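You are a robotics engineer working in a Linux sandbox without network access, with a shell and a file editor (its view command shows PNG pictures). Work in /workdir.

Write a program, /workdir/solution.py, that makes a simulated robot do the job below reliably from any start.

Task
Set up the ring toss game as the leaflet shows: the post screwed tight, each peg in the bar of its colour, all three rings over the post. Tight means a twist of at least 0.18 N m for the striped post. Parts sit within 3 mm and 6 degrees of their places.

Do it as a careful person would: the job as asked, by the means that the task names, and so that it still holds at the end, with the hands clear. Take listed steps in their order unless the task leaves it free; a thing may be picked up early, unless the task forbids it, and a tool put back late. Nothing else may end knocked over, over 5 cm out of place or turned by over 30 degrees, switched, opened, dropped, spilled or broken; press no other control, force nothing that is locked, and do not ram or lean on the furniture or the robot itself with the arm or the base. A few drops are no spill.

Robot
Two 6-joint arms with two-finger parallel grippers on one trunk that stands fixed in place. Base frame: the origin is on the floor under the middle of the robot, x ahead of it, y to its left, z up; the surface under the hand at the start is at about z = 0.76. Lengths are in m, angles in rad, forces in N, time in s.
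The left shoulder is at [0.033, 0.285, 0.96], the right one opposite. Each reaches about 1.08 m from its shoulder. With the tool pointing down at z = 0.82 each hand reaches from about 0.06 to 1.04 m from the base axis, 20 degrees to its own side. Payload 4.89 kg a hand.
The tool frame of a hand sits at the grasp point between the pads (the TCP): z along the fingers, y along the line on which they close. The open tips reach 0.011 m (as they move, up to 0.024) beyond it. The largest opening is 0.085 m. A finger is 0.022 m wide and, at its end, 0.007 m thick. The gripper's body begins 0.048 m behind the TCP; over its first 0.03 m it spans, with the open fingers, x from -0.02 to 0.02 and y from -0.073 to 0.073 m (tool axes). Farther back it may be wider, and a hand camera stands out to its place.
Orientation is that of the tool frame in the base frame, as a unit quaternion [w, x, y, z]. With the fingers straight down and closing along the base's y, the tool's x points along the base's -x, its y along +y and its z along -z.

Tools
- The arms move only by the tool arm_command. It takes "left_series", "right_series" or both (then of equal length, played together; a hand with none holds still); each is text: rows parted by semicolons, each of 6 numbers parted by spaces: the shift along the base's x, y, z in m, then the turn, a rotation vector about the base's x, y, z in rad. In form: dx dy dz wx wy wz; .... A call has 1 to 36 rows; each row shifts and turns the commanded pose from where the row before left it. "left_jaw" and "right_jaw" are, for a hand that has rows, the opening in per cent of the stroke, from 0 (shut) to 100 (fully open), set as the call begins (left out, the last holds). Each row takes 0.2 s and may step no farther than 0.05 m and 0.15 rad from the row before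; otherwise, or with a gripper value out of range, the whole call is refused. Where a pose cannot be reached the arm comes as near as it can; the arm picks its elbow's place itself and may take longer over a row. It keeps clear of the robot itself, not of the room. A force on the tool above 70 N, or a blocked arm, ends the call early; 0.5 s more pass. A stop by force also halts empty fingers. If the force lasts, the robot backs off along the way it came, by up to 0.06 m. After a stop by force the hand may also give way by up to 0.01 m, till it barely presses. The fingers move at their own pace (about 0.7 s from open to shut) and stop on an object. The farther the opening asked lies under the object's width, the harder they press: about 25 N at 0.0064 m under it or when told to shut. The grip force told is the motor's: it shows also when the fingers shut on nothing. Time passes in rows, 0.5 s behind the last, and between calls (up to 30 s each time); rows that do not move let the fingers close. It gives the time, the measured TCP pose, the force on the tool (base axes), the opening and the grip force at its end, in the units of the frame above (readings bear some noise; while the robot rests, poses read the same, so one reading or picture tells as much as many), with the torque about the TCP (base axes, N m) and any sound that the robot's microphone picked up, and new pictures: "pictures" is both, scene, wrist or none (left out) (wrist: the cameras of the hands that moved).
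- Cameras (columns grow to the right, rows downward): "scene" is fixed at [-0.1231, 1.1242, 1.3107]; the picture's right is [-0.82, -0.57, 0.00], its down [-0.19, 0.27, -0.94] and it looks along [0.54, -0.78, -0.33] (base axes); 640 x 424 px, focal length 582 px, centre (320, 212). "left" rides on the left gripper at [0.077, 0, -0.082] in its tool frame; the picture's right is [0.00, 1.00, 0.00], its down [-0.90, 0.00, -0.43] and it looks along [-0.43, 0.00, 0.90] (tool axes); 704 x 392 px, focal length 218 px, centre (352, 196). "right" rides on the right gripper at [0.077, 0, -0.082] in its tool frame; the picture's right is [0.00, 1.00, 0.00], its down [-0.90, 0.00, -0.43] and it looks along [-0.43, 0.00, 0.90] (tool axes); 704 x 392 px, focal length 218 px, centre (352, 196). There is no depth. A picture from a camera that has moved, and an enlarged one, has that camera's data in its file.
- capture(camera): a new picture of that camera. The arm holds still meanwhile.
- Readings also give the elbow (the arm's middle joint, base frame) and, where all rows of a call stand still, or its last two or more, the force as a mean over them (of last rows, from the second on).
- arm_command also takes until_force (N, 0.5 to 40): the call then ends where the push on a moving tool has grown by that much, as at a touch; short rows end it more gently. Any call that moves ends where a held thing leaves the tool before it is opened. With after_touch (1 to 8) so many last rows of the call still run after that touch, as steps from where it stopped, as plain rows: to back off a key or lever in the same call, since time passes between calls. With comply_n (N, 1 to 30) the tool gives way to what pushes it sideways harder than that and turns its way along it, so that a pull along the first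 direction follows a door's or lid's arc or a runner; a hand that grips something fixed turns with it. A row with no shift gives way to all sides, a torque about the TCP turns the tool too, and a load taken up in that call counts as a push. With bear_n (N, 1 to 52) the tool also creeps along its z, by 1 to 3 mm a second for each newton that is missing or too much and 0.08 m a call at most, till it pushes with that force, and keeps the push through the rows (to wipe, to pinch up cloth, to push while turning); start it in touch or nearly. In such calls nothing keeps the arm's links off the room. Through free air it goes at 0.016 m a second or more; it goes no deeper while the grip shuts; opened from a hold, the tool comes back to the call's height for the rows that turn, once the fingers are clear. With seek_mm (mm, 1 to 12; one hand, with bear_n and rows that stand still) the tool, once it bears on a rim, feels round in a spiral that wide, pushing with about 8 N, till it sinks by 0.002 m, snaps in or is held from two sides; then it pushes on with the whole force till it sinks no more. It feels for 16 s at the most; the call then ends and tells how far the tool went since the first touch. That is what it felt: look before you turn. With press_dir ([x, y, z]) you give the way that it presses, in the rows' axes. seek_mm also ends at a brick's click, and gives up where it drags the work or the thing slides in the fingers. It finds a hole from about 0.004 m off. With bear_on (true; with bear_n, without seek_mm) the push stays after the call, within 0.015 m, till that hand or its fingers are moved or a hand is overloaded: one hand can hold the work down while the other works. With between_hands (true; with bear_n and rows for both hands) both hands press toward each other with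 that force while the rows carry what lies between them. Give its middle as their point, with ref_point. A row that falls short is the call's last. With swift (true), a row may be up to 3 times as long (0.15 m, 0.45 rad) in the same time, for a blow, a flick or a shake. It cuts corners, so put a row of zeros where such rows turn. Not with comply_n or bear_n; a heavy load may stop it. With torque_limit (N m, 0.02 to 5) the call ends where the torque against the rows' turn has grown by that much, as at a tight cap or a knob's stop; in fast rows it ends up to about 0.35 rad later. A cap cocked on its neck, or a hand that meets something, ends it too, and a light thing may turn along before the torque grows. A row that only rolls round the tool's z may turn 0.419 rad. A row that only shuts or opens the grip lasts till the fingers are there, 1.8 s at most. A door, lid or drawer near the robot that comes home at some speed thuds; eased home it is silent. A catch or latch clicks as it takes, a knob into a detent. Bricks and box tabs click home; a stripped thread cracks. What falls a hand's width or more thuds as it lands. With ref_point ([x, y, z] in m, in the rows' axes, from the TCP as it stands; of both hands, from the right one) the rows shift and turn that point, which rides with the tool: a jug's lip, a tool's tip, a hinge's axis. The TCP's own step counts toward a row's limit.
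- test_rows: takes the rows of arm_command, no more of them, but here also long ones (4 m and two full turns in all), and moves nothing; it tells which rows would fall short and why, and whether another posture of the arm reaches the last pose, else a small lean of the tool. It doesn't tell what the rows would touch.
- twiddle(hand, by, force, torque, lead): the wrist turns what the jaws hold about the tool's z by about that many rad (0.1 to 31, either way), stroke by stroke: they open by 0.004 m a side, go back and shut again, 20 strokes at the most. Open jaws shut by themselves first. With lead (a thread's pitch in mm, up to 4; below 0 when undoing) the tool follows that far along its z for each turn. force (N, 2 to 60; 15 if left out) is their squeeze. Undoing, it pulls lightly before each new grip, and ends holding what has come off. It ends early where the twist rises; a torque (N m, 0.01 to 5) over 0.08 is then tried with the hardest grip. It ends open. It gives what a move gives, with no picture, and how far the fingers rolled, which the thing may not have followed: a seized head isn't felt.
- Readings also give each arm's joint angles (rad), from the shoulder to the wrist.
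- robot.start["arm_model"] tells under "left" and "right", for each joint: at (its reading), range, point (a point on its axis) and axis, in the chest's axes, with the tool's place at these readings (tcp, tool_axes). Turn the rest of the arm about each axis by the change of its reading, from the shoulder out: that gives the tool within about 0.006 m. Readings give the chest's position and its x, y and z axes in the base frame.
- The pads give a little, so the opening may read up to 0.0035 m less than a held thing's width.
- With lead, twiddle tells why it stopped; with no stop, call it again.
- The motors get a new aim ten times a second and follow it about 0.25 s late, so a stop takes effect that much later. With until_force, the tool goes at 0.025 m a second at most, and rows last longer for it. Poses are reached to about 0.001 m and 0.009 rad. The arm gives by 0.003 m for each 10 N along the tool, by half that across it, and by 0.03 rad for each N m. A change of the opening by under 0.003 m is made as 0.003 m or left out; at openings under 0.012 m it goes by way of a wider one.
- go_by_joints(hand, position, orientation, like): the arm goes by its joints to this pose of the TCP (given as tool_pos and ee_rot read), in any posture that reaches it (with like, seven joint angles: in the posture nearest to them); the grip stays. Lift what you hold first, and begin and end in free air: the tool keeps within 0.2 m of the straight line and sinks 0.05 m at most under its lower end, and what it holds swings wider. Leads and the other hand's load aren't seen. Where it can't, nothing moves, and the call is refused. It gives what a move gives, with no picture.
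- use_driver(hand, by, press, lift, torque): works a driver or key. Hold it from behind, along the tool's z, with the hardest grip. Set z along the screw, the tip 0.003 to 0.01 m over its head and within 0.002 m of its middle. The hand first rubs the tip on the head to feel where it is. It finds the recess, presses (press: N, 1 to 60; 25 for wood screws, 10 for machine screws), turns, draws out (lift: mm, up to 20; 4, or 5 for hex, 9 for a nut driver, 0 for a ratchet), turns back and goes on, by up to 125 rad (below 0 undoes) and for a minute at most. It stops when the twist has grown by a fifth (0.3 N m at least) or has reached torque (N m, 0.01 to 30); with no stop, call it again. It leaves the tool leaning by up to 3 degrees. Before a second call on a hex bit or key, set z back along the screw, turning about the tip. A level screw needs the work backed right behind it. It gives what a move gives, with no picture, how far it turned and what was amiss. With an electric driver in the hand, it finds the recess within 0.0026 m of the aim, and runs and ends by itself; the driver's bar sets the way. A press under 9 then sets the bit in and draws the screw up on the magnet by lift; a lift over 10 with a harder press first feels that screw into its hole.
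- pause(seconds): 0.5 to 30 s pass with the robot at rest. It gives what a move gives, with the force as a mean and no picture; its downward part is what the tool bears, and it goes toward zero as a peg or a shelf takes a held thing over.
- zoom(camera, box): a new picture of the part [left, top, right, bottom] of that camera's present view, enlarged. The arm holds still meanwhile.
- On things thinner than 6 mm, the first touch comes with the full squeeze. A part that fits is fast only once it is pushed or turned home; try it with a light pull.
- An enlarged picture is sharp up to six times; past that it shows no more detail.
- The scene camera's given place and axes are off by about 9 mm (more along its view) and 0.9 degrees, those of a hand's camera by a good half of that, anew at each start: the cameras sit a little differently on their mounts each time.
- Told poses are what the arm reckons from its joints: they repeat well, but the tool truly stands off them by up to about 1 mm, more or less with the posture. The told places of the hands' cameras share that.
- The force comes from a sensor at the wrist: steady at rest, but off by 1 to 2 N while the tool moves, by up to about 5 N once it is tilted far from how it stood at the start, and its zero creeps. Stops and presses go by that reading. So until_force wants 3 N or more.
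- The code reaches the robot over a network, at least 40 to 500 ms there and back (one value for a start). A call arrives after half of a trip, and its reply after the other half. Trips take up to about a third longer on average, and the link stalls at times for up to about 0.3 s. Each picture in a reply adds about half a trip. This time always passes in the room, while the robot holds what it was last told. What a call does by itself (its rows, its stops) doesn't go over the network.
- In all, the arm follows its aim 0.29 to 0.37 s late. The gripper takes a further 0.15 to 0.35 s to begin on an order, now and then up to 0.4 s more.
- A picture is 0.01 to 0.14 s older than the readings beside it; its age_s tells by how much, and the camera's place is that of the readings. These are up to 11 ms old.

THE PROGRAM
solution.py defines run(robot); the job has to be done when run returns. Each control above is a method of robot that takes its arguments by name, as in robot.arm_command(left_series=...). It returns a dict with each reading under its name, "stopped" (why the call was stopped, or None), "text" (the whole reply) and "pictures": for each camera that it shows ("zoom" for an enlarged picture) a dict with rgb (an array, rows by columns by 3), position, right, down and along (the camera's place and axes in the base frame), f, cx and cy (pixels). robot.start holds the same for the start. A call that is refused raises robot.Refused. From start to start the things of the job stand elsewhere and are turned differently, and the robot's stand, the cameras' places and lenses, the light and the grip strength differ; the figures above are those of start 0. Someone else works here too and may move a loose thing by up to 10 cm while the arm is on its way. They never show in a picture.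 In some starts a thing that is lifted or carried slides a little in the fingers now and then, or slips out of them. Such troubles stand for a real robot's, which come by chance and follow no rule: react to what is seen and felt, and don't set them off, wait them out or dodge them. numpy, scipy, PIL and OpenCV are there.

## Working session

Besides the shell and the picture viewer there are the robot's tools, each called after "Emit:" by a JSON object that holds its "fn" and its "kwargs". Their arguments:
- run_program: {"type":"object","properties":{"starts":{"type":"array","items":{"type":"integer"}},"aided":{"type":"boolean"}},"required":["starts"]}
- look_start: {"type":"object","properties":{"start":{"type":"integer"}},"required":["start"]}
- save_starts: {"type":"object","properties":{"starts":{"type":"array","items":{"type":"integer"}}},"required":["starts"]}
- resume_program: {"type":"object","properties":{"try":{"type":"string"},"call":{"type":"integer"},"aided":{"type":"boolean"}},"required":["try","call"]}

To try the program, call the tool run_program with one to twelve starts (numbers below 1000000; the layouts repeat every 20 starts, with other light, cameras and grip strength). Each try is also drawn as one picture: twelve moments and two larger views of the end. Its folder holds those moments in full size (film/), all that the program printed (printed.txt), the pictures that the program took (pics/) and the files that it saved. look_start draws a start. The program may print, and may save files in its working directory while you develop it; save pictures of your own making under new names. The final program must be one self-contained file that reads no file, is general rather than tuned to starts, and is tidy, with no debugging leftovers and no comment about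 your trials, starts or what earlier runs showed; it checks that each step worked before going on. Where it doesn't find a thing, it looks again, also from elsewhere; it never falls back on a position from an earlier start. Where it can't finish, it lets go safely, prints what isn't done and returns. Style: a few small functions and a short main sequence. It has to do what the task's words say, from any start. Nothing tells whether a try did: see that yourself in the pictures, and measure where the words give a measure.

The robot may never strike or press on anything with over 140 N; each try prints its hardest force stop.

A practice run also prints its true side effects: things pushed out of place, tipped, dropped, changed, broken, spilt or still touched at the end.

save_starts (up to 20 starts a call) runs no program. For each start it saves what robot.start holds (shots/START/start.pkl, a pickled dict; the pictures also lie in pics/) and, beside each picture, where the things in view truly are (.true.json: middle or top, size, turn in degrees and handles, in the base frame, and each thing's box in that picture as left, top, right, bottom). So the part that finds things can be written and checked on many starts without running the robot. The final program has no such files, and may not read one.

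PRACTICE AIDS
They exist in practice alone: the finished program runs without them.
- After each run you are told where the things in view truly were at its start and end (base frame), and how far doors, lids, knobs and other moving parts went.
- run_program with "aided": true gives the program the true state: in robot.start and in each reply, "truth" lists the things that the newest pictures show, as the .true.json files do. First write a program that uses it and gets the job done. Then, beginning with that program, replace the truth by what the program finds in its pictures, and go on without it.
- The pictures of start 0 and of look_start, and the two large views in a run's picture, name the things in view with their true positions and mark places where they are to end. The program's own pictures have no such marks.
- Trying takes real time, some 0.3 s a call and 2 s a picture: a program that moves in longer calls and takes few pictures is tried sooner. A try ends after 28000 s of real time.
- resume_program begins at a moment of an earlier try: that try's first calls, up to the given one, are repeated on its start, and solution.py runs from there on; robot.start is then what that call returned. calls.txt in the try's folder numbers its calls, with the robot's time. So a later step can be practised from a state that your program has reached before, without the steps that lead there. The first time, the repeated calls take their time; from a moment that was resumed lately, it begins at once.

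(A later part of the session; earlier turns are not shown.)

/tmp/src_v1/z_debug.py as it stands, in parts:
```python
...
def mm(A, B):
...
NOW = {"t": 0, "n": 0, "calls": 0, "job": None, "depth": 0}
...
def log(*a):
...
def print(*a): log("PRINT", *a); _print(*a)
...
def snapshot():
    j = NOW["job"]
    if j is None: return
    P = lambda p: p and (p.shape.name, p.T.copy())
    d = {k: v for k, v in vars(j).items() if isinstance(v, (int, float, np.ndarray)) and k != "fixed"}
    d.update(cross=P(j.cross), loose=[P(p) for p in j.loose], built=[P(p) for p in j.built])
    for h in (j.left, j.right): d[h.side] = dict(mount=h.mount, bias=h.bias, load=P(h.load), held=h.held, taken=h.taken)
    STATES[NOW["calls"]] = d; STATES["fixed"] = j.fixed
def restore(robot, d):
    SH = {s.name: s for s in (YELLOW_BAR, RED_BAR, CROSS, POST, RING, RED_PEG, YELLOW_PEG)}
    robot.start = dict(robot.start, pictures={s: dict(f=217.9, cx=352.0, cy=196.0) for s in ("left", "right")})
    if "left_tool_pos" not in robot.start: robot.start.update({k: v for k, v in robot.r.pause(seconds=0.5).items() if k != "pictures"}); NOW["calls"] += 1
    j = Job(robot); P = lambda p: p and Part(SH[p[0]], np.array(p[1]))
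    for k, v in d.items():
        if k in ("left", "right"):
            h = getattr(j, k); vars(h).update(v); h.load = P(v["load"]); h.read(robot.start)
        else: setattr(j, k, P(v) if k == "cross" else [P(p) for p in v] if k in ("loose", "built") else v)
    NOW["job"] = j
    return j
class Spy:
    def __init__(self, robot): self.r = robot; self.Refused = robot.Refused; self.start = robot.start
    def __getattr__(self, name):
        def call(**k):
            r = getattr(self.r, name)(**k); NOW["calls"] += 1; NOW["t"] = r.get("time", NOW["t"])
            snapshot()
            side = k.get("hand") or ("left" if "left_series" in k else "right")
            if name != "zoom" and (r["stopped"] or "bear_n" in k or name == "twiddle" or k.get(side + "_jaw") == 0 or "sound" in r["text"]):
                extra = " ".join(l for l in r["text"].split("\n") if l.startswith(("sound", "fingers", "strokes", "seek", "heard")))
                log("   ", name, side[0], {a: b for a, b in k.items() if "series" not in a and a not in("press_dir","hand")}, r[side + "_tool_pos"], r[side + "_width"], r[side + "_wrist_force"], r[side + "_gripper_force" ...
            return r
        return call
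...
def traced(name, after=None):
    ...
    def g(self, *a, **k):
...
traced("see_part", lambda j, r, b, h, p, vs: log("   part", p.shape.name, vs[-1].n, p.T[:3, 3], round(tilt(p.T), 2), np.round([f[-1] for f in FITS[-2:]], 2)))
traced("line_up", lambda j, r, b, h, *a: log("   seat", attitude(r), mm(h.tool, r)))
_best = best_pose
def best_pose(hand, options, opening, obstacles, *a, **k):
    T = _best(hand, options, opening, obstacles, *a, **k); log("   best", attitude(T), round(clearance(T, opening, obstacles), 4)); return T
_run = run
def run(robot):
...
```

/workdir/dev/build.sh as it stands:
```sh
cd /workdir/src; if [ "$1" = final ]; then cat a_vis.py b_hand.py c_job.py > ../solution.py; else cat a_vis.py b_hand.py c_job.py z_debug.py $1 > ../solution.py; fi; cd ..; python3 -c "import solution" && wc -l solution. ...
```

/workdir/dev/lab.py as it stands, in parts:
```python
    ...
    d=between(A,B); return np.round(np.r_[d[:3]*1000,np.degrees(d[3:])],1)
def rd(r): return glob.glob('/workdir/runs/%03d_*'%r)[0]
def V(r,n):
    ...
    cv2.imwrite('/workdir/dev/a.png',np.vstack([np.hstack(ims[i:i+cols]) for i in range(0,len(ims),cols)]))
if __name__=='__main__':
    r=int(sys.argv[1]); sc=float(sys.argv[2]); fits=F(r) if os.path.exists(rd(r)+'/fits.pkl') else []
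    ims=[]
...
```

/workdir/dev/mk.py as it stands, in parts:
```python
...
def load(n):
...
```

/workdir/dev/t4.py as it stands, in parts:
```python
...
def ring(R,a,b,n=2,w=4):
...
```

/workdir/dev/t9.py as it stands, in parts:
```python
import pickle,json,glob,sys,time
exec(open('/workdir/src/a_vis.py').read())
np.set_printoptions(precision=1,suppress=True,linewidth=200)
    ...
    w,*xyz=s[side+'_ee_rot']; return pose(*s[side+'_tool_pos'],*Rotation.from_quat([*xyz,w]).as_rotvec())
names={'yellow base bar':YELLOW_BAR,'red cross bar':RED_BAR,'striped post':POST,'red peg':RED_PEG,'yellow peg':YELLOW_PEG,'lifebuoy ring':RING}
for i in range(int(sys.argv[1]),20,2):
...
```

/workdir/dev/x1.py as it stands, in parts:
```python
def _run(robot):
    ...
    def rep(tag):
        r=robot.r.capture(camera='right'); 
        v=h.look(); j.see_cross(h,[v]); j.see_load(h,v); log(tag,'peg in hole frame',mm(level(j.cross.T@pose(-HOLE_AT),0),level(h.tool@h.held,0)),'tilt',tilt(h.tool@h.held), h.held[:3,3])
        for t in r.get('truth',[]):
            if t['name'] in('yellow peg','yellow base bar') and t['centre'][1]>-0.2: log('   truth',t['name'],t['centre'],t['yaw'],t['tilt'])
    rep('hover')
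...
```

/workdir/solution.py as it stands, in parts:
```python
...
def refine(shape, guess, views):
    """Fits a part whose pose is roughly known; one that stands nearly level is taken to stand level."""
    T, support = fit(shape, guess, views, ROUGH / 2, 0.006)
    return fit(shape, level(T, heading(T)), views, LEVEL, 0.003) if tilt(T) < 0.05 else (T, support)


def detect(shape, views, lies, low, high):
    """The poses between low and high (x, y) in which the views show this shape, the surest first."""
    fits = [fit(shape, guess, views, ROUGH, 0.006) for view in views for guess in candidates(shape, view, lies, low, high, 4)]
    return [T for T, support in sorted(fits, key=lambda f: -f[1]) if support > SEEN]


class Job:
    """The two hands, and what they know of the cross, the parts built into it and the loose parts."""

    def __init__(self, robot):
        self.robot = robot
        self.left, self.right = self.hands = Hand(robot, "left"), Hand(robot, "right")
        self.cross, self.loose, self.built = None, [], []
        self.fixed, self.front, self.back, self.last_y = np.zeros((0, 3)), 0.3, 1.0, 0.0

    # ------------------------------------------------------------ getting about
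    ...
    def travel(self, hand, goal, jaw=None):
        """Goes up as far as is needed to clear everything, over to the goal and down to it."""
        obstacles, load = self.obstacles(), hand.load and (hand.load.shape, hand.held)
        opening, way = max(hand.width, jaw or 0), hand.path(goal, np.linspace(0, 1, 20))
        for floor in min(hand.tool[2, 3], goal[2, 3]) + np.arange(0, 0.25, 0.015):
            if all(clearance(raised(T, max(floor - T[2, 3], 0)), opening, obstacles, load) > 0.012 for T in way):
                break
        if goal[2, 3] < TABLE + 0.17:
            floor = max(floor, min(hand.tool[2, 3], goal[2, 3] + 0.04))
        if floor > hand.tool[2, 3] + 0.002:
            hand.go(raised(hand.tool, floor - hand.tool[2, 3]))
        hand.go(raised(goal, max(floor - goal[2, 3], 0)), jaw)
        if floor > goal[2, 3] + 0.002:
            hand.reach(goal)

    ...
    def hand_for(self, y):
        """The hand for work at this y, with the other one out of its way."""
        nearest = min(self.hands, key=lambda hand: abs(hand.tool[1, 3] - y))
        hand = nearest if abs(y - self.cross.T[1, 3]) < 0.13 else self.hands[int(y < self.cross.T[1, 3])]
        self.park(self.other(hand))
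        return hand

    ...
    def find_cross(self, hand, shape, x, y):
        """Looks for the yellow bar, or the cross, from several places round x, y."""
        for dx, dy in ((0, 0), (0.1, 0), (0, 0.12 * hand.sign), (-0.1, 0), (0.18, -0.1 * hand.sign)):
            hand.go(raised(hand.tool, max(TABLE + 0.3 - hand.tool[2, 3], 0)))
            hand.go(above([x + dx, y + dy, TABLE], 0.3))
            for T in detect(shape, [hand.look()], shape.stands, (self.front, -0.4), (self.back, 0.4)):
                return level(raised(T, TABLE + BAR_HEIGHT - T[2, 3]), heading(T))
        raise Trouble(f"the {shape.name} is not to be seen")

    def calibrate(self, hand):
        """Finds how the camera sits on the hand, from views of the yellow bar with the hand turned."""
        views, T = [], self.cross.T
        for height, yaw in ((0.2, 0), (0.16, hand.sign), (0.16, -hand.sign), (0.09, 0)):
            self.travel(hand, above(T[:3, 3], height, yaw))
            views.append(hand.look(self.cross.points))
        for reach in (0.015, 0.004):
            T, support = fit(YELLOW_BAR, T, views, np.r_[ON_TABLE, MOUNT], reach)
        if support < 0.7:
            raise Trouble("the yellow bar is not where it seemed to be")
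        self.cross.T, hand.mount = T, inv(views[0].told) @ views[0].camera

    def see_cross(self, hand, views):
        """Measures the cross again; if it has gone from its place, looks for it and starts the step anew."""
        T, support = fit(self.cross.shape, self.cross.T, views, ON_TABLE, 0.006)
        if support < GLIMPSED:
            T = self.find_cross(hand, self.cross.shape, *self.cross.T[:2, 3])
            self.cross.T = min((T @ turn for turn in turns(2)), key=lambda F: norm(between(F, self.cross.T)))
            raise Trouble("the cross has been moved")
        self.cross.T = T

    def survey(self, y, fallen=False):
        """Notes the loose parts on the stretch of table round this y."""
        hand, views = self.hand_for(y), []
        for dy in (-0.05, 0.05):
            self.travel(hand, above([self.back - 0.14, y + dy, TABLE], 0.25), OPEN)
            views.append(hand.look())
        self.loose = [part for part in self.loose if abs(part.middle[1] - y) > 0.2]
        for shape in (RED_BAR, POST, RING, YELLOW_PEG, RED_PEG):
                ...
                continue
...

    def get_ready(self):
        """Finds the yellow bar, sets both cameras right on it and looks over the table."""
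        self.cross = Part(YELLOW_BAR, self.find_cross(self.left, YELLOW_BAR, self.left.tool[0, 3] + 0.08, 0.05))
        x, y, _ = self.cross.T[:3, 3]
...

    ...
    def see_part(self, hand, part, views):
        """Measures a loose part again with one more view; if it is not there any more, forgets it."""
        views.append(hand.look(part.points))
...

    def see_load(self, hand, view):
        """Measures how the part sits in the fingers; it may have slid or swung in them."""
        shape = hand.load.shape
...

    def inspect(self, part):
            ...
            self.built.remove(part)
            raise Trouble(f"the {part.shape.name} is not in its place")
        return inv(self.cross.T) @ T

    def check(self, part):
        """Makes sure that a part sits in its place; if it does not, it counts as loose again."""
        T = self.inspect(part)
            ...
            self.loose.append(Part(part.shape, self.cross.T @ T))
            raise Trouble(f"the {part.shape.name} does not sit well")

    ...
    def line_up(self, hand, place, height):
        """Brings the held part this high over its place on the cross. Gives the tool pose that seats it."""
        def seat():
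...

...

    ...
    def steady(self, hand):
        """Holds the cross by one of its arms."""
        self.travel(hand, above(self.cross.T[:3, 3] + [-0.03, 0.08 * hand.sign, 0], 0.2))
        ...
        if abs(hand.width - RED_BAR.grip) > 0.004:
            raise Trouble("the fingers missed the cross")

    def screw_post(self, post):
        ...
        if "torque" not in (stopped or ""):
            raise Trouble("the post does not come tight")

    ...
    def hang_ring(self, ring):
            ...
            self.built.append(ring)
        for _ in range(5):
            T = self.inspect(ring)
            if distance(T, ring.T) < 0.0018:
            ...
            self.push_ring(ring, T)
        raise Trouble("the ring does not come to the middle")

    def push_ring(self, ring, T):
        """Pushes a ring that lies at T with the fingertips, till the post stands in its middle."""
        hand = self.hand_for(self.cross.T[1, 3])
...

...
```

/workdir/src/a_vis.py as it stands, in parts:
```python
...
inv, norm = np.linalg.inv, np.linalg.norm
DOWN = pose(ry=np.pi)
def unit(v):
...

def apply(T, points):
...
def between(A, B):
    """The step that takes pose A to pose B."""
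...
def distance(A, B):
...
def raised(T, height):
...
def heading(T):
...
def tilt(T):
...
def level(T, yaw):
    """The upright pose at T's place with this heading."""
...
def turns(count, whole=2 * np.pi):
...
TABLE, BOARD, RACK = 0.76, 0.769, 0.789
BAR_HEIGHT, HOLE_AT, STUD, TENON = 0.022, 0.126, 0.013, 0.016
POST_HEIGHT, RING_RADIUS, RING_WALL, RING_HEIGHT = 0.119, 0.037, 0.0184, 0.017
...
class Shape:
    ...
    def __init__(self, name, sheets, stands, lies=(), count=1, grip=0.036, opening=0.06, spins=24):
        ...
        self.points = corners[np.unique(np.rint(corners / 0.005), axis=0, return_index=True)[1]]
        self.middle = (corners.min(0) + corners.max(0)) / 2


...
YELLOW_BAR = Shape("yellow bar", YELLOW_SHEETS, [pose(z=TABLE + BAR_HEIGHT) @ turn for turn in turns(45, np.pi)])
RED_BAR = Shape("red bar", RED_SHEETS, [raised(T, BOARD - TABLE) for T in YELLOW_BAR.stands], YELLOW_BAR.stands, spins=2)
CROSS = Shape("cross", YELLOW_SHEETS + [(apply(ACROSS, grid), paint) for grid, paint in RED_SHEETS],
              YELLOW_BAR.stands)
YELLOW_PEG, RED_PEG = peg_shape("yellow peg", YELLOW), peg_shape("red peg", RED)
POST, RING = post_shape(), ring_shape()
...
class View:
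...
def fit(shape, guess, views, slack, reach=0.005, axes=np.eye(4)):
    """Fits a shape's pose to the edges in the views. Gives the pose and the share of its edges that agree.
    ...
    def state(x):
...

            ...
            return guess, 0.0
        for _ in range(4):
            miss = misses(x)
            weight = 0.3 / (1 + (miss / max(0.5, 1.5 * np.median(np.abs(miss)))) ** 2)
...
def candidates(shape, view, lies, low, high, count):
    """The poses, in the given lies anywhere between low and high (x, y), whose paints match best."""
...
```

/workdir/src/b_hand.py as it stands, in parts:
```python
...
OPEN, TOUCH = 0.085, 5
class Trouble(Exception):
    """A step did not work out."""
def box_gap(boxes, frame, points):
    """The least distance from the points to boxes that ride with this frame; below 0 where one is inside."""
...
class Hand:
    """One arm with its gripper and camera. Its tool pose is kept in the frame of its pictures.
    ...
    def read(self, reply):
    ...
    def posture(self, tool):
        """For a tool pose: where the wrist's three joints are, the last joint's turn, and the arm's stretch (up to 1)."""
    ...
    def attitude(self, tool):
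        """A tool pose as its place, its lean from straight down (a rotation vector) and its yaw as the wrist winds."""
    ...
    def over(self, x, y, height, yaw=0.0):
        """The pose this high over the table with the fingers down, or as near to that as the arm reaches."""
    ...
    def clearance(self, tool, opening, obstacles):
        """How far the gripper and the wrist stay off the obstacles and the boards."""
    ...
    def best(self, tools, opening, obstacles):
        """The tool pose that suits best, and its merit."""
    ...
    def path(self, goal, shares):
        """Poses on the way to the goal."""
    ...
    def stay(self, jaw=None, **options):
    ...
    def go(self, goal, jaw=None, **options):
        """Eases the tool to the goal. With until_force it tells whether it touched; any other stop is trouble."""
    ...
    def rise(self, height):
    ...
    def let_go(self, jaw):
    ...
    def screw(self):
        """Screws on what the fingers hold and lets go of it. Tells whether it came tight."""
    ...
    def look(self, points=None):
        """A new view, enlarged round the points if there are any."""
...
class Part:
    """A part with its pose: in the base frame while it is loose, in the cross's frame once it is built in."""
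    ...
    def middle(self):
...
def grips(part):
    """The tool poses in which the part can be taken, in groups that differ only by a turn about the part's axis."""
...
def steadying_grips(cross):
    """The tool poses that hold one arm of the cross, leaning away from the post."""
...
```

```bash
cd /workdir; sed -i 's/for _ in range(4):\n            stopped = self.read/X/' src/b_hand.py; python3 - <<'E'
p='/workdir/src/b_hand.py'; s=open(p).read()
s=s.replace("""        for _ in range(4):
            stopped = self.read(""","""        for _ in range(5):
            stopped = self.read(""")
open(p,'w').write(s)
E
cat > src/c_job.py <<'E'


# ---------------------------------------------------------------- the job

ROUGH = np.array([0.01, 0.01, 0.01, 0.1, 0.1, 0.1])
LEVEL = np.array([0.005, 0.005, 0.005, 0.002, 0.002, 0.05])
ON_TABLE = np.array([0.01, 0.01, 0.001, 0.002, 0.002, 0.05])
IN_FINGERS = np.array([0.001, 0.0005, 0.002, 0.003, 0.01, 0.003])
MOUNT = np.array([0.005, 0.005, 0.01, 0.01, 0.01, 0.01])
SEEN, GLIMPSED = 0.5, 0.35


def refine(shape, guess, views):
    """Fits a part whose pose is roughly known; one that stands nearly level is taken to stand level."""
    T, support = fit(shape, guess, views, ROUGH / 2, 0.006)
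    return fit(shape, level(T, heading(T)), views, LEVEL, 0.003) if tilt(T) < 0.05 else (T, support)


def detect(shape, views, lies, low, high):
    """The poses between low and high (x, y) in which the views show this shape, the surest first."""
    fits = [fit(shape, guess, views, ROUGH, 0.006) for view in views for guess in candidates(shape, view, lies, low, high, 4)]
    return [T for T, support in sorted(fits, key=lambda f: -f[1]) if support > SEEN]


class Job:
    """The two hands, and what they know of the cross, the parts built into it and the loose parts."""

    def __init__(self, robot):
        self.troubles = Trouble, robot.Refused
        self.left, self.right = self.hands = Hand(robot, "left"), Hand(robot, "right")
        self.busy, self.cross, self.loose, self.built = self.left, None, [], []
        self.fixed, self.front, self.back = np.zeros((0, 3)), 0.3, 1.0

    # ------------------------------------------------------------ getting about

    def obstacles(self, without=None):
        points = [part.points for part in [self.cross, *self.loose] if part is not without]
        points += [apply(self.cross.T, part.points) for part in self.built if part is not without]
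        return np.concatenate([self.fixed, *points])

    def travel(self, hand, goal, jaw=None):
        """Goes up as far as is needed to clear everything, over to the goal and down to it."""
        def clear(tool):
            cargo = hand.load and box_gap(hand.load.shape.box, tool @ hand.held, obstacles) < 0.012
            return not cargo and hand.clearance(tool, max(hand.width, jaw or 0), obstacles) > 0.012

        obstacles, way = self.obstacles(), hand.path(goal, np.linspace(0, 1, 20))
        for floor in min(hand.tool[2, 3], goal[2, 3]) + np.arange(0, 0.25, 0.015):
            if all(clear(raised(tool, max(floor - tool[2, 3], 0))) for tool in way):
                break
        if goal[2, 3] < TABLE + 0.17:
            floor = max(floor, min(hand.tool[2, 3], goal[2, 3] + 0.04))
        if floor > hand.tool[2, 3] + 0.002:
            hand.rise(floor - hand.tool[2, 3])
        hand.go(raised(goal, max(floor - goal[2, 3], 0)), jaw)
        if floor > goal[2, 3] + 0.002:
            hand.reach(goal)

    def park(self, hand):
        x, y, _ = self.cross.T[:3, 3]
        rest = hand.over(x - 0.12, y + 0.45 * hand.sign, 0.3)
        if distance(hand.tool, rest) > 0.1:
            self.travel(hand, rest)

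    def other(self, hand):
        return self.right if hand is self.left else self.left

    def hand_for(self, y):
        """The hand for work at this y, with the other one out of its way."""
        if abs(y - self.cross.T[1, 3]) > 0.13:
            self.busy = self.left if y > self.cross.T[1, 3] else self.right
        self.park(self.other(self.busy))
        return self.busy

    # ------------------------------------------------------------ finding and measuring

    def find_cross(self, hand, shape, x, y):
        """Looks for the yellow bar, or the cross, from several places round x, y."""
        hand.rise(max(TABLE + 0.24 - hand.tool[2, 3], 0))
        for dx, dy in ((0, 0), (0.1, 0), (0, 0.12), (-0.1, 0), (0, -0.12)):
            hand.go(hand.over(x + dx, y + dy, 0.3))
            for T in detect(shape, [hand.look()], shape.stands, (self.front, -0.4), (self.back, 0.4)):
                return level(raised(T, TABLE + BAR_HEIGHT - T[2, 3]), heading(T))
        raise Trouble(f"the {shape.name} is not to be seen")

    def calibrate(self, hand):
        """Finds how the camera sits on the hand, from views of the yellow bar with the hand turned."""
        views, T = [], self.cross.T
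        for height, yaw in ((0.22, 0), (0.18, hand.sign), (0.18, -hand.sign), (0.11, 0)):
            self.travel(hand, hand.over(*T[:2, 3], height, yaw))
            views.append(hand.look(self.cross.points))
        for reach in (0.015, 0.004):
            T, support = fit(YELLOW_BAR, T, views, np.r_[ON_TABLE, MOUNT], reach)
        if support < 0.7:
            raise Trouble("the yellow bar is not where it seemed to be")
        self.cross.T, hand.mount = T, inv(views[0].told) @ views[0].camera

    def see_cross(self, hand, views):
        """Measures the cross again; if it has gone from its place, looks for it and starts the step anew."""
        T, support = fit(self.cross.shape, self.cross.T, views, ON_TABLE, 0.006)
        if support < GLIMPSED:
            T = self.find_cross(hand, self.cross.shape, *self.cross.T[:2, 3])
            self.cross.T = min((T @ turn for turn in turns(2)), key=lambda F: norm(between(F, self.cross.T)))
            raise Trouble("the cross was not where it had been")
        self.cross.T = T

    def survey(self, y, fallen=False):
        """Notes the loose parts on the stretch of table round this y."""
        hand, views = self.hand_for(y), []
        for dy in (-0.05, 0.05):
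            self.travel(hand, hand.over(self.back - 0.14, y + dy, 0.25), OPEN)
            views.append(hand.look())
        self.loose = [part for part in self.loose if abs(part.middle[1] - y) > 0.2]
        for shape in (RED_BAR, POST, RING, YELLOW_PEG, RED_PEG):
            if sum(part.shape is shape for part in self.built) == shape.count:
                continue
            for T in detect(shape, views, shape.stands + shape.lies * fallen, (self.front, y - 0.25), (self.back, y + 0.25)):
                known = [part.middle for part in self.loose] + [apply(self.cross.T, part.middle) for part in self.built]
                if all(norm(apply(T, shape.middle) - middle) > 0.012 for middle in known):
                    self.loose.append(Part(shape, T))

    def get_ready(self):
        """Finds the yellow bar, sets both cameras right on it and looks over the table."""
        self.cross = Part(YELLOW_BAR, self.find_cross(self.left, YELLOW_BAR, self.left.tool[0, 3] + 0.08, 0.05))
        x, y, _ = self.cross.T[:3, 3]
        self.front, self.back = x - 0.2, x + 0.14
        ys, zs = np.mgrid[-0.8:0.8:0.025, 0:0.28:0.025].reshape(2, -1)
        self.fixed = np.c_[self.back + 0.55 * zs, ys, TABLE + zs]
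        for hand in self.hands:
            self.park(self.other(hand))
            self.calibrate(hand)
        for side in (-1, 1):
            self.survey(y + 0.32 * side)
        rack = np.mgrid[-0.016:0.017:0.008, -0.04:0.041:0.008, 0:1].reshape(3, -1).T
        self.fixed = np.concatenate([self.fixed] + [rack + part.T[:3, 3] for part in self.loose if "peg" in part.shape.name])

    def find(self, target):
        """The loose part that is nearest to this place and fits it; if none is known, looks over the table for one."""
        place = apply(self.cross.T, target.middle)
        stretches = sorted(self.cross.T[1, 3] + [-0.45, -0.15, 0.15, 0.45], key=lambda y: abs(y - self.busy.tool[1, 3]))
        while not any(part.shape is target.shape for part in self.loose):
            if not stretches:
                raise Trouble(f"no {target.shape.name} is to be seen")
            self.survey(stretches.pop(0), fallen=True)
        return min((part for part in self.loose if part.shape is target.shape), key=lambda part: norm(part.middle - place))

    def see_part(self, hand, part, views):
        """Measures a loose part again with one more view; if it is not there any more, forgets it."""
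        views.append(hand.look(part.points))
        T, _ = refine(part.shape, part.T, views)
        if fit(part.shape, T, views[-1:], ROUGH / 10, 0.0015)[1] < GLIMPSED:
            self.loose.remove(part)
            raise Trouble(f"the {part.shape.name} was not where it had been")
        part.T = T

    def see_load(self, hand, view):
        """Measures how the part sits in the fingers; it may have slid or swung in them."""
        guesses = [raised(hand.tool @ hand.taken, -0.006 * k) for k in (0, -1, 1, 2, 3)]
        guesses += [hand.tool @ pose(ry=0.12 * k) @ hand.taken for k in (-2, -1, 1, 2)]
        axes = pose(rz=heading(hand.tool @ ACROSS)) @ ACROSS
        fits = [fit(hand.load.shape, guess, [view], IN_FINGERS, 0.004, axes) for guess in guesses]
        T, support = max(fits, key=lambda f: f[1] + 0.06 * (f is fits[0]))
        if support > GLIMPSED:
            hand.held = inv(hand.tool) @ T

    def inspect(self, part):
        """Looks from two sides at a built part. Gives its pose on the cross, or takes it off the list if it is not there."""
        place, views = apply(self.cross.T, part.T[:3, 3]), []
        hand = self.hand_for(place[1])
        points = np.r_[apply(self.cross.T, part.points), self.cross.points]
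        for yaw in (0.7, -0.7):
            self.travel(hand, hand.over(*place[:2], 0.19, yaw))
            views.append(hand.look(points[norm(points[:, :2] - place[:2], axis=1) < 0.1]))
        self.see_cross(hand, views)
        guesses = [self.cross.T @ part.T]
        if part.shape is RING:
            lies = [pose(z=place[2]) @ turn for turn in turns(18, np.pi / 2)]
            guesses += candidates(RING, views[0], lies, place[:2] - 0.018, place[:2] + 0.018, 2)
        T, support = max((refine(part.shape, guess, views) for guess in guesses), key=lambda f: f[1])
        if support < GLIMPSED:
            self.built.remove(part)
            raise Trouble(f"the {part.shape.name} is not in its place")
        return inv(self.cross.T) @ T

    def check(self, part):
        """Makes sure that a part sits in its place; if it does not, it counts as loose again."""
        T = self.inspect(part)
        if distance(T, part.T) > 0.0025 or tilt(T) > 0.08:
            self.built.remove(part)
            self.loose.append(Part(part.shape, self.cross.T @ T))
            raise Trouble(f"the {part.shape.name} does not sit well")

    # ------------------------------------------------------------ taking and setting down

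    def spun(self, hand, shape, T, held):
        """The place T, turned about its axis as suits the hand best, and the merit of that."""
        obstacles = self.obstacles()
        aside = pose(*0.006 * (shape is RING) * unit(inv(held)[:3, 3] * [1, 1, 0]))
        tools = [T @ turn @ aside @ inv(held) for turn in turns(shape.spins)]
        tool, merit = hand.best(tools, shape.opening, obstacles[norm(obstacles[:, :2] - T[:2, 3], axis=1) > 0.065])
        return tool @ held, merit

    def choose_grip(self, hand, part, T):
        """The grip, in the part's frame, that serves best both to take it and to set it down at T, and its merit."""
        options = []
        for group in grips(part):
            tool, merit = hand.best(group, part.shape.opening, self.obstacles(part))
            options.append((inv(part.T) @ tool, merit + self.spun(hand, part.shape, T, inv(tool) @ part.T)[1]))
        return max(options, key=lambda option: option[1])

    def take(self, hand, part, grip, views):
        self.travel(hand, raised(part.T @ grip, 0.07))
        self.see_part(hand, part, views)
        hand.reach(part.T @ grip)
        self.see_part(hand, part, views)
        hand.stay(0)
        self.loose.remove(part)
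        if abs(hand.width - part.shape.grip) > 0.004:
            raise Trouble(f"the fingers missed the {part.shape.name}")
        hand.load = part
        hand.held = hand.taken = inv(hand.tool) @ part.T

    def fetch(self, target):
        """Grips a loose part for this place, unless a hand has one already. Gives the hand that holds it."""
        if not self.busy.load:
            part, views = self.find(target), []
            hand = self.hand_for(part.middle[1])
            self.travel(hand, hand.over(*part.middle[:2], part.middle[2] - TABLE + 0.17), part.shape.opening)
            self.see_part(hand, part, views)
            grip, _ = self.choose_grip(hand, part, self.cross.T @ target.T)
            self.take(hand, part, grip, views)
        return self.busy

    def line_up(self, hand, target, height):
        """Brings the held part this high over its place on the cross. Gives the tool pose that seats it."""
        def seat():
            return self.cross.T @ place @ inv(hand.held)

        place = inv(self.cross.T) @ self.spun(hand, target.shape, self.cross.T @ target.T, hand.held)[0]
        hand.rise(0.03)
        self.travel(hand, raised(seat(), height))
        for _ in range(4):
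            view = hand.look()
            self.see_cross(hand, [view])
            self.see_load(hand, view)
            error = between(hand.tool, raised(seat(), height))
            if norm(error[:2]) < 0.0006 and norm(error[3:]) < 0.01:
                break
            hand.go(raised(seat(), height))
        return seat()

    def insert(self, hand, target, height, short, feels):
        """Brings the held part from this height to at most this short of its seat, feeling its way off an edge."""
        off = apply(inv(self.cross.T @ target.T), (hand.tool @ hand.held)[:3, 3])
        if norm(off[:2]) < 0.002 and off[2] < short:
            return
        seat = self.line_up(hand, target, height)
        hand.go(raised(seat, -0.002), until_force=TOUCH)
        for feel in feels:
            if hand.tool[2, 3] > seat[2, 3] + short:
                hand.stay(bear_n=10, press_dir=[0, 0, -1], **feel)
        if hand.tool[2, 3] > seat[2, 3] + short:
            raise Trouble(f"the {target.shape.name} does not go down into its place")

    def release(self, hand, part):
        hand.let_go(part.shape.opening)
        self.built.append(part)
        hand.rise(0.05)

    def steady(self, hand):
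        """Holds the cross by one of its arms."""
        options = [T for T in steadying_grips(self.cross.T) if T[0, 2] > 0 > T[1, 2] * hand.sign]
        grip = inv(self.cross.T) @ hand.best(options, 0.055, self.obstacles(self.cross))[0]
        for height in (0.1, 0.04):
            self.travel(hand, raised(self.cross.T @ grip, height), 0.055)
            self.see_cross(hand, [hand.look()])
        hand.reach(self.cross.T @ grip)
        hand.stay(0)
        if abs(hand.width - RED_BAR.grip) > 0.004:
            raise Trouble("the fingers missed the cross")

    def push_ring(self, ring, T, further):
        """Pushes a ring that lies at T with the fingertips, till the post stands in its middle."""
        hand, side = self.busy, level(ring.T, np.arctan2(T[1, 3], T[0, 3]))
        tips = side @ pose(0.0435 - further, 0, 0.002, ry=0.3) @ pose(0.011, 0, 0.024)
        options = [self.cross.T @ tips @ turn @ DOWN for turn in turns(2)]
        end = inv(self.cross.T) @ hand.best(options, 0.025, self.obstacles(ring))[0]
        start = pose(*side[:3, 0] * (norm(T[:2, 3]) + further + 0.006)) @ end
        self.travel(hand, raised(self.cross.T @ start, 0.03), 0.025)
        self.see_cross(hand, [hand.look()])
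        hand.reach(self.cross.T @ start)
        hand.go(self.cross.T @ end, until_force=TOUCH)
        hand.go(raised(self.cross.T @ start, 0.005))

    # ------------------------------------------------------------ the leaflet's steps

    def lay_bar(self, bar):
        if bar not in self.built:
            hand = self.fetch(bar)
            self.insert(hand, bar, 0.03, 0.003, [dict(seek_mm=2)] * 3)
            self.release(hand, bar)
        self.check(bar)
        self.cross.shape = CROSS

    def screw_post(self, post):
        if post not in self.built:
            hand = self.fetch(post)
            helper = self.other(hand)
            self.steady(helper)
            self.insert(hand, post, STUD + 0.007, STUD - 0.002, [{}, dict(seek_mm=2)])
            if not hand.screw():
                raise Trouble("the post does not come tight")
            self.built.append(post)
            hand.rise(0.07)
            helper.let_go(0.055)
            helper.rise(0.05)
        self.check(post)

    def set_peg(self, peg):
        if peg not in self.built:
            hand = self.fetch(peg)
            self.insert(hand, peg, TENON + 0.007, TENON - 0.006, [{}, dict(seek_mm=2)])
            hand.stay(bear_n=13, press_dir=[0, 0, -1])
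            self.release(hand, peg)
        self.check(peg)

    def hang_ring(self, ring):
        if ring not in self.built:
            hand = self.fetch(ring)
            self.insert(hand, ring, POST_HEIGHT + 0.02 - ring.T[2, 3], 0.005, [])
            ring.T = level(ring.T, heading(inv(self.cross.T) @ hand.tool @ hand.held))
            hand.let_go(0.025)
            self.built.append(ring)
            hand.go(hand.tool @ pose(z=-0.03))
        for pushes in range(5):
            T = self.inspect(ring)
            if norm(T[:2, 3]) < 0.0015 + 0.0002 * pushes:
                return
            self.push_ring(ring, T, 0.0004 * pushes)
        raise Trouble("the ring does not come to the middle")

    # ------------------------------------------------------------ when a step fails, and at the end

    def free_hands(self):
        for hand in self.hands:
            if not hand.load and hand.tool[2, 3] < TABLE + 0.15:
                hand.let_go(min(hand.width + 0.015, OPEN))
                hand.rise(0.06)

    def attempt(self, step, *arguments):
        """Does a step; after trouble frees the hands, looks again and repeats it. Tells whether it is done."""
        for tried in range(6):
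            try:
                self.free_hands()
                if tried and self.cross and not self.busy.load:
                    self.survey(self.busy.tool[1, 3], fallen=True)
                step(*arguments)
                return True
            except self.troubles as trouble:
                print(f"A step failed: {trouble}.")
        return False

    def finish(self):
        """Puts back what is still held and takes the hands clear."""
        hand = self.busy
        if hand.load:
            hand.rise(0.03)
            self.travel(hand, raised(hand.load.T @ inv(hand.held), 0.02))
            hand.go(raised(hand.tool, -0.025), until_force=TOUCH)
            hand.let_go(hand.load.shape.opening)
        self.free_hands()
        for hand in self.hands if self.cross else ():
            self.park(hand)


def leaflet(job):
    """The steps in the leaflet's order, each with the part's place on the cross."""
    steps = [(job.lay_bar, Part(RED_BAR, ACROSS)), (job.screw_post, Part(POST, pose()))]
    steps += [(job.set_peg, Part(shape, arm @ pose(along)))
              for shape, arm in ((YELLOW_PEG, pose()), (RED_PEG, ACROSS)) for along in (-HOLE_AT, HOLE_AT)]
    return steps + [(job.hang_ring, Part(RING, pose(z=(k + 0.5) * RING_HEIGHT))) for k in range(3)]


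def run(robot):
    job = Job(robot)
    steps = leaflet(job)
    if job.attempt(job.get_ready):
        while steps and job.attempt(*steps[0]):
            del steps[0]
    job.attempt(job.finish)
    print("Not in place: " + ", ".join(part.shape.name for _, part in steps) if steps else "The game is set up.")
E
python3 - <<'E'
p='/workdir/src/a_vis.py'; s=open(p).read()
s=s.replace("        self.middle = (corners.min(0) + corners.max(0)) / 2\n","        self.box = np.array([[corners.min(0), corners.max(0)]])\n        self.middle = self.box[0].mean(0)\n")
open(p,'w').write(s)
p='/workdir/src/z_debug.py'; s=open(p).read()
s=s.replace('''traced("line_up", lambda j, r, b, h, *a: log("   seat", attitude(r), mm(h.tool, r)))''','''traced("line_up", lambda j, r, b, h, *a: log("   seat", h.attitude(r), mm(h.tool, r), np.round(h.posture(h.tool)[1:], 3)))
traced("choose_grip", lambda j, r, b, h, p, T: log("   grip", h.attitude(p.T @ r[0]), round(r[1], 4)))''')
a=s.index("_best = best_pose"); b=s.index("_run = run")
s=s[:a]+s[b:]
s=s.replace('''    d.update(cross=P(j.cross),''','''    d.update(busy=j.busy.side, cross=P(j.cross),''')
s=s.replace('''        else: setattr(j, k, P(v)''','''        elif k == "busy": j.busy = getattr(j, v)
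        else: setattr(j, k, P(v)''')
s=s.replace('''    if "left_tool_pos" not in''','''    robot.start["chest position"] = [0, 0, 0.96]; robot.start["arm_model"] = {s: dict(point=[[0.06, y, 0]]) for s, y in (("left", 0.42), ("right", -0.42))}
    if "left_tool_pos" not in''')
s=s.replace('''    NOW["job"] = j
    return j
''','''    NOW["job"] = j
    return j
def carry_on(j):
    """Goes on from a restored state."""
    steps, built, j.built = leaflet(j), j.built, []
    for p in built:
        part = min((q for _, q in steps if q.shape is p.shape), key=lambda q: distance(q.T, p.T)); part.T = p.T; j.built.append(part)
    steps = steps[max(len(built) - 1, 0):] if NOW.get("recheck") else steps[len(built):]
    if NOW.get("survey"): j.free_hands(); j.survey(j.busy.tool[1, 3], fallen=True)
    steps = steps[:NOW.get("steps", 9)]
    while steps and j.attempt(*steps[0]): del steps[0]
    j.attempt(j.finish); print("left", len(steps))
''')
open(p,'w').write(s)
p='/workdir/dev/lab.py'; s=open(p).read()
s=s.replace("def rd(r): return glob.glob('/workdir/runs/%03d_*'%r)[0]","def rd(r): return '/workdir/runs/%03d_start%s'%(int(r.split('/')[0]),r.split('/')[1]) if '/' in str(r) else glob.glob('/workdir/runs/%03d_*'%int(r))[0]")
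s=s.replace("r=int(sys.argv[1]);","r=sys.argv[1];")
open(p,'w').write(s)
E
cat > dev/plan.py <<'E'
"""Offline check of the grip planner on the true layouts."""
from lab import *
import json,time
class R:
    Refused=Exception
def truth(s):
    T={}
    for f in glob.glob(f'/workdir/shots/{s}/pics/*true.json'):
        for t in json.load(open(f))['things']: T[(t['name'],tuple(t['centre']))]=t
    return lambda n:[t for t in T.values() if t['name']==n]
def world(s):
    r=R(); r.start=pickle.load(open(f'/workdir/shots/{s}/start.pkl','rb')); j=Job(r); g=truth(s)
    y=g('yellow base bar')[0]; j.cross=Part(YELLOW_BAR,pose(*y['centre'][:2],0.782,rz=np.radians(y['yaw']+45)))
    x=y['centre'][0]; j.front,j.back=x-0.2,x+0.14
    ys, zs = np.mgrid[-0.8:0.8:0.025, 0:0.28:0.025].reshape(2, -1); j.fixed = np.c_[j.back + 0.55 * zs, ys, TABLE + zs]
    for n,sh,z in (('red cross bar',RED_BAR,0.791),('striped post',POST,BOARD),('red peg',RED_PEG,RACK),('yellow peg',YELLOW_PEG,RACK),('lifebuoy ring',RING,0.7775)):
        for t in g(n): j.loose.append(Part(sh,pose(*t['centre'][:2],z,rz=np.radians(t['yaw']))))
    rack = np.mgrid[-0.016:0.017:0.008, -0.04:0.041:0.008, 0:1].reshape(3, -1).T
    j.fixed = np.concatenate([j.fixed] + [rack + part.T[:3, 3] for part in j.loose if "peg" in part.shape.name])
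    return j
def one(s):
    j=world(s); out=[]; t0=time.time()
    for step,tg in leaflet(j):
        ps=[p for p in j.loose if p.shape is tg.shape]
        if ps:
            p=j.find(tg); h=j.left if p.middle[1]>j.cross.T[1,3] else j.right
            grip,m=j.choose_grip(h,p,j.cross.T@tg.T); tool=p.T@grip; g1=h.clearance(tool,p.shape.opening,j.obstacles(p)); j.loose.remove(p)
            T,_=j.spun(h,p.shape,j.cross.T@tg.T,inv(grip)); t2=T@grip; o=j.obstacles(); o=o[norm(o[:,:2]-T[:2,3],axis=1)>0.065]
            g2=min(h.clearance(raised(t2,z),p.shape.opening,o) for z in (0,.03,.06))
            st=h.posture(raised(t2,0.98-t2[2,3]))
            out.append(f"{tg.shape.name[0]}{tg.shape.name[-3]}:{tilt(t2@DOWN):.1f} {min(g1*1e3,99):.0f}/{min(g2*1e3,99):.0f} {h.posture(tool)[1]:.1f}>{st[1]:.1f} {st[2]*100:.0f}")
        j.built.append(tg)
        if tg.shape is RED_BAR: j.cross.shape=CROSS
    return f"{s} "+" | ".join(out[0:])+f" {time.time()-t0:.0f}s"
if __name__=='__main__':
    from multiprocessing import Pool
    for l in Pool(4).map(one,range(20)): print(l)
E
cd dev; OMP_NUM_THREADS=1 python3 plan.py; nproc
```

```text
0 rb:0.0 11/20 -1.0>-0.5 82 | po:0.0 99/99 -0.1>0.5 78 | yp:0.3 14/34 1.0>-0.4 90 | yp:0.0 16/43 -0.8>-0.4 69 | rp:0.0 16/35 -0.2>-0.6 85 | rp:0.0 16/35 0.2>-0.2 84 | ri:0.8 42/8 -1.3>-1.2 76 | ri:0.8 36/18 -0.8>-1.2 76 | ri:0.8 49/17 0.8>1.7 61 5s
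1 rb:0.0 10/20 -1.0>-0.6 86 | po:0.0 99/99 -0.1>0.4 82 | yp:0.6 7/12 1.3>-0.4 93 | yp:0.0 16/43 -0.8>-0.4 79 | rp:0.0 16/35 -0.3>-0.5 95 | rp:0.0 16/35 0.1>-0.2 94 | ri:0.8 16/8 -1.2>-1.2 86 | ri:0.8 17/18 0.8>2.3 65 | ri:0.8 18/17 -1.3>-2.0 83 6s
2 rb:0.0 11/20 -0.8>1.2 93 | po:0.0 99/99 0.2>0.5 93 | yp:0.0 16/38 0.9>-0.5 79 | yp:0.0 16/38 1.0>-0.2 88 | rp:0.0 16/32 -0.0>-0.2 69 | rp:0.0 16/38 0.3>-0.4 96 | ri:0.8 33/8 -1.1>-0.8 84 | ri:0.8 49/18 1.1>1.0 90 | ri:0.8 49/22 -0.8>-1.6 66 6s
3 rb:0.0 10/20 -0.8>1.0 92 | po:0.0 99/99 0.1>0.5 91 | yp:0.0 16/35 0.8>-0.1 90 | yp:0.0 16/35 0.9>-0.4 88 | rp:0.3 14/34 0.1>-0.3 94 | rp:0.0 16/43 0.2>-0.2 74 | ri:0.8 25/8 -1.2>-1.1 84 | ri:0.8 49/18 1.0>0.8 94 | ri:0.8 18/17 -0.8>-1.8 80 6s
4 rb:0.0 11/20 -0.8>1.0 94 | po:0.0 99/99 0.1>0.3 92 | yp:0.0 16/38 -0.8>-0.6 94 | yp:0.3 14/30 1.2>-0.1 89 | rp:0.0 16/38 -0.1>-0.4 81 | rp:0.6 14/12 0.5>-0.2 94 | ri:0.8 24/8 -1.1>-1.0 93 | ri:0.8 49/18 0.9>0.8 95 | ri:0.8 49/17 -1.0>-1.7 89 6s
5 rb:0.0 10/20 -0.8>1.1 94 | po:0.0 99/99 0.1>0.4 92 | yp:0.0 16/38 -0.8>-0.5 87 | yp:0.0 16/38 -0.7>-0.2 94 | rp:0.0 16/36 -0.1>-0.3 75 | rp:0.3 14/35 0.3>-0.4 96 | ri:0.8 23/8 -1.2>-0.9 89 | ri:0.8 49/18 0.9>0.9 92 | ri:0.8 34/17 -1.0>-1.6 85 6s
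6 rb:0.0 11/20 -0.8>1.3 80 | po:0.0 99/99 0.1>0.6 79 | yp:0.0 16/38 0.8>-0.5 75 | yp:0.0 16/38 0.9>-0.2 83 | rp:0.0 16/38 -0.2>-0.2 64 | rp:0.0 16/38 0.3>-0.4 92 | ri:0.8 49/5 -1.2>-2.3 60 | ri:0.8 18/18 -0.8>-0.8 79 | ri:0.8 49/22 0.8>2.1 58 6s
7 rb:0.0 10/20 -0.8>1.2 80 | po:0.0 99/99 0.1>0.5 79 | yp:0.0 16/38 0.7>-0.6 75 | yp:0.0 16/38 0.9>-0.3 79 | rp:0.0 16/32 -0.2>-0.4 62 | rp:0.0 16/38 0.2>-0.5 90 | ri:0.8 33/8 -1.1>-0.9 74 | ri:0.8 29/18 -0.8>-0.9 74 | ri:0.8 49/22 0.8>1.9 60 6s
8 rb:0.0 10/20 -1.0>-0.2 92 | po:0.0 99/99 -0.1>0.3 88 | yp:0.0 16/35 -0.8>-0.4 81 | yp:0.6 14/25 -0.4>-0.6 94 | rp:0.3 14/35 -0.1>-0.1 91 | rp:0.0 16/43 0.2>-0.6 89 | ri:0.8 41/5 -1.3>-2.3 79 | ri:0.8 49/18 0.9>1.1 84 | ri:0.8 49/18 -1.0>-1.8 77 6s
9 rb:0.0 10/20 -0.8>0.9 89 | po:0.0 99/99 0.1>0.4 87 | yp:0.0 16/35 0.7>-0.5 89 | yp:0.0 16/35 0.8>-0.2 89 | rp:0.0 16/43 -0.2>-0.3 73 | rp:0.3 14/34 0.5>-0.4 94 | ri:0.8 49/4 -1.1>-1.1 94 | ri:0.8 17/18 1.4>2.3 70 | ri:0.8 49/17 -0.8>-1.9 77 6s
10 rb:0.0 11/20 -0.7>1.2 96 | po:0.0 99/99 0.2>0.5 95 | yp:0.0 16/38 -0.4>-0.4 83 | yp:0.0 16/38 -0.3>-0.1 93 | rp:0.0 16/38 0.2>-0.2 73 | rp:0.3 14/35 0.6>-0.3 92 | ri:0.8 33/8 -0.9>-0.8 90 | ri:0.8 49/18 1.2>1.1 92 | ri:0.8 18/22 -0.8>-1.6 72 6s
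11 rb:0.0 10/20 -0.8>1.4 81 | po:0.0 99/99 0.2>0.4 81 | yp:0.0 16/43 0.9>-0.7 72 | yp:0.0 16/38 1.0>-0.3 82 | rp:0.0 16/35 -0.1>-0.4 63 | rp:0.0 16/35 0.4>-0.6 89 | ri:0.8 15/5 -1.5>-2.2 59 | ri:0.8 49/18 0.9>1.2 72 | ri:0.8 41/22 -0.8>-1.5 71 6s
12 rb:0.0 10/20 -0.9>1.1 91 | po:0.0 99/99 -0.0>0.3 89 | yp:0.0 16/38 0.6>-0.5 94 | yp:0.3 15/35 1.3>-0.3 92 | rp:0.0 16/38 -0.3>-0.3 82 | rp:0.6 15/12 1.6>-0.2 94 | ri:0.8 20/8 -1.1>-0.9 95 | ri:0.8 49/18 0.8>0.9 90 | ri:0.8 38/22 -1.0>-1.8 88 5s
13 rb:0.0 10/20 -0.7>1.2 89 | po:0.0 99/99 0.2>0.4 89 | yp:0.0 16/38 -0.7>-0.5 80 | yp:0.0 16/38 -0.6>-0.2 87 | rp:0.0 16/38 -0.0>-0.3 69 | rp:0.0 16/38 0.3>-0.4 97 | ri:0.8 28/8 -1.2>-0.9 83 | ri:0.8 49/18 1.0>1.0 87 | ri:0.8 44/22 -0.9>-1.7 65 6s
14 rb:0.0 11/20 -1.0>1.0 87 | po:0.0 99/99 -0.1>0.2 86 | yp:0.0 16/38 0.6>-0.7 95 | yp:0.3 15/30 1.4>-0.1 89 | rp:0.0 16/38 -0.3>-0.5 81 | rp:0.6 14/12 0.7>-0.3 95 | ri:0.8 49/4 -1.4>-1.8 89 | ri:0.8 49/18 0.9>0.8 89 | ri:0.8 23/17 -1.0>-1.8 89 6s
15 rb:0.0 11/20 -0.8>1.2 84 | po:0.0 99/99 0.1>0.5 84 | yp:0.0 16/38 -0.6>-0.6 79 | yp:0.0 16/38 -0.5>-0.2 85 | rp:0.0 16/38 0.0>-0.3 67 | rp:0.0 16/38 0.4>-0.5 95 | ri:0.8 32/8 -1.1>-0.9 80 | ri:0.8 49/18 1.0>1.0 81 | ri:0.8 32/17 -0.9>-1.6 75 6s
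16 rb:0.0 10/20 -0.8>-0.2 92 | po:0.0 99/99 0.1>0.3 88 | yp:0.3 14/35 1.1>-0.3 91 | yp:0.0 16/22 -0.7>-0.3 73 | rp:0.0 16/43 -0.1>-0.6 82 | rp:0.0 16/38 0.2>-0.3 93 | ri:0.8 17/5 -1.2>-2.2 71 | ri:0.8 49/18 0.9>1.2 81 | ri:0.8 48/18 -0.8>-1.7 70 3s
17 rb:0.0 10/20 -0.8>-0.2 93 | po:0.0 99/99 0.1>0.6 89 | yp:0.0 16/38 -0.5>-0.3 92 | yp:0.0 16/38 -0.4>-0.1 66 | rp:0.0 16/38 0.1>-0.4 74 | rp:0.0 16/38 0.5>-0.1 85 | ri:0.8 16/5 -1.0>-2.2 63 | ri:0.8 20/18 -0.6>-0.7 83 | ri:0.8 27/18 0.9>1.9 79 3s
18 rb:0.0 10/20 -0.8>1.0 79 | po:0.0 99/99 0.2>0.6 78 | yp:0.0 16/35 -0.8>-0.2 76 | yp:0.0 16/35 -0.6>-0.6 78 | rp:0.0 16/39 -0.1>-0.4 90 | rp:0.0 16/43 0.3>-0.3 62 | ri:0.8 40/8 -1.2>-1.1 68 | ri:0.8 17/18 1.4>2.4 58 | ri:0.8 45/17 -0.8>-1.9 64 3s
19 rb:0.0 11/20 -0.8>1.1 88 | po:0.0 99/99 0.1>0.4 87 | yp:0.0 16/38 -0.8>-0.5 90 | yp:0.0 16/38 -0.7>-0.2 96 | rp:0.0 16/38 -0.1>-0.3 78 | rp:0.3 14/34 0.3>-0.2 97 | ri:0.8 20/8 -1.3>-0.9 92 | ri:0.8 49/18 0.9>0.9 86 | ri:0.8 49/22 -1.0>-1.8 84 3s
2
```

```bash
cd /workdir; sh dev/build.sh
```

```text
1039 solution.py
```

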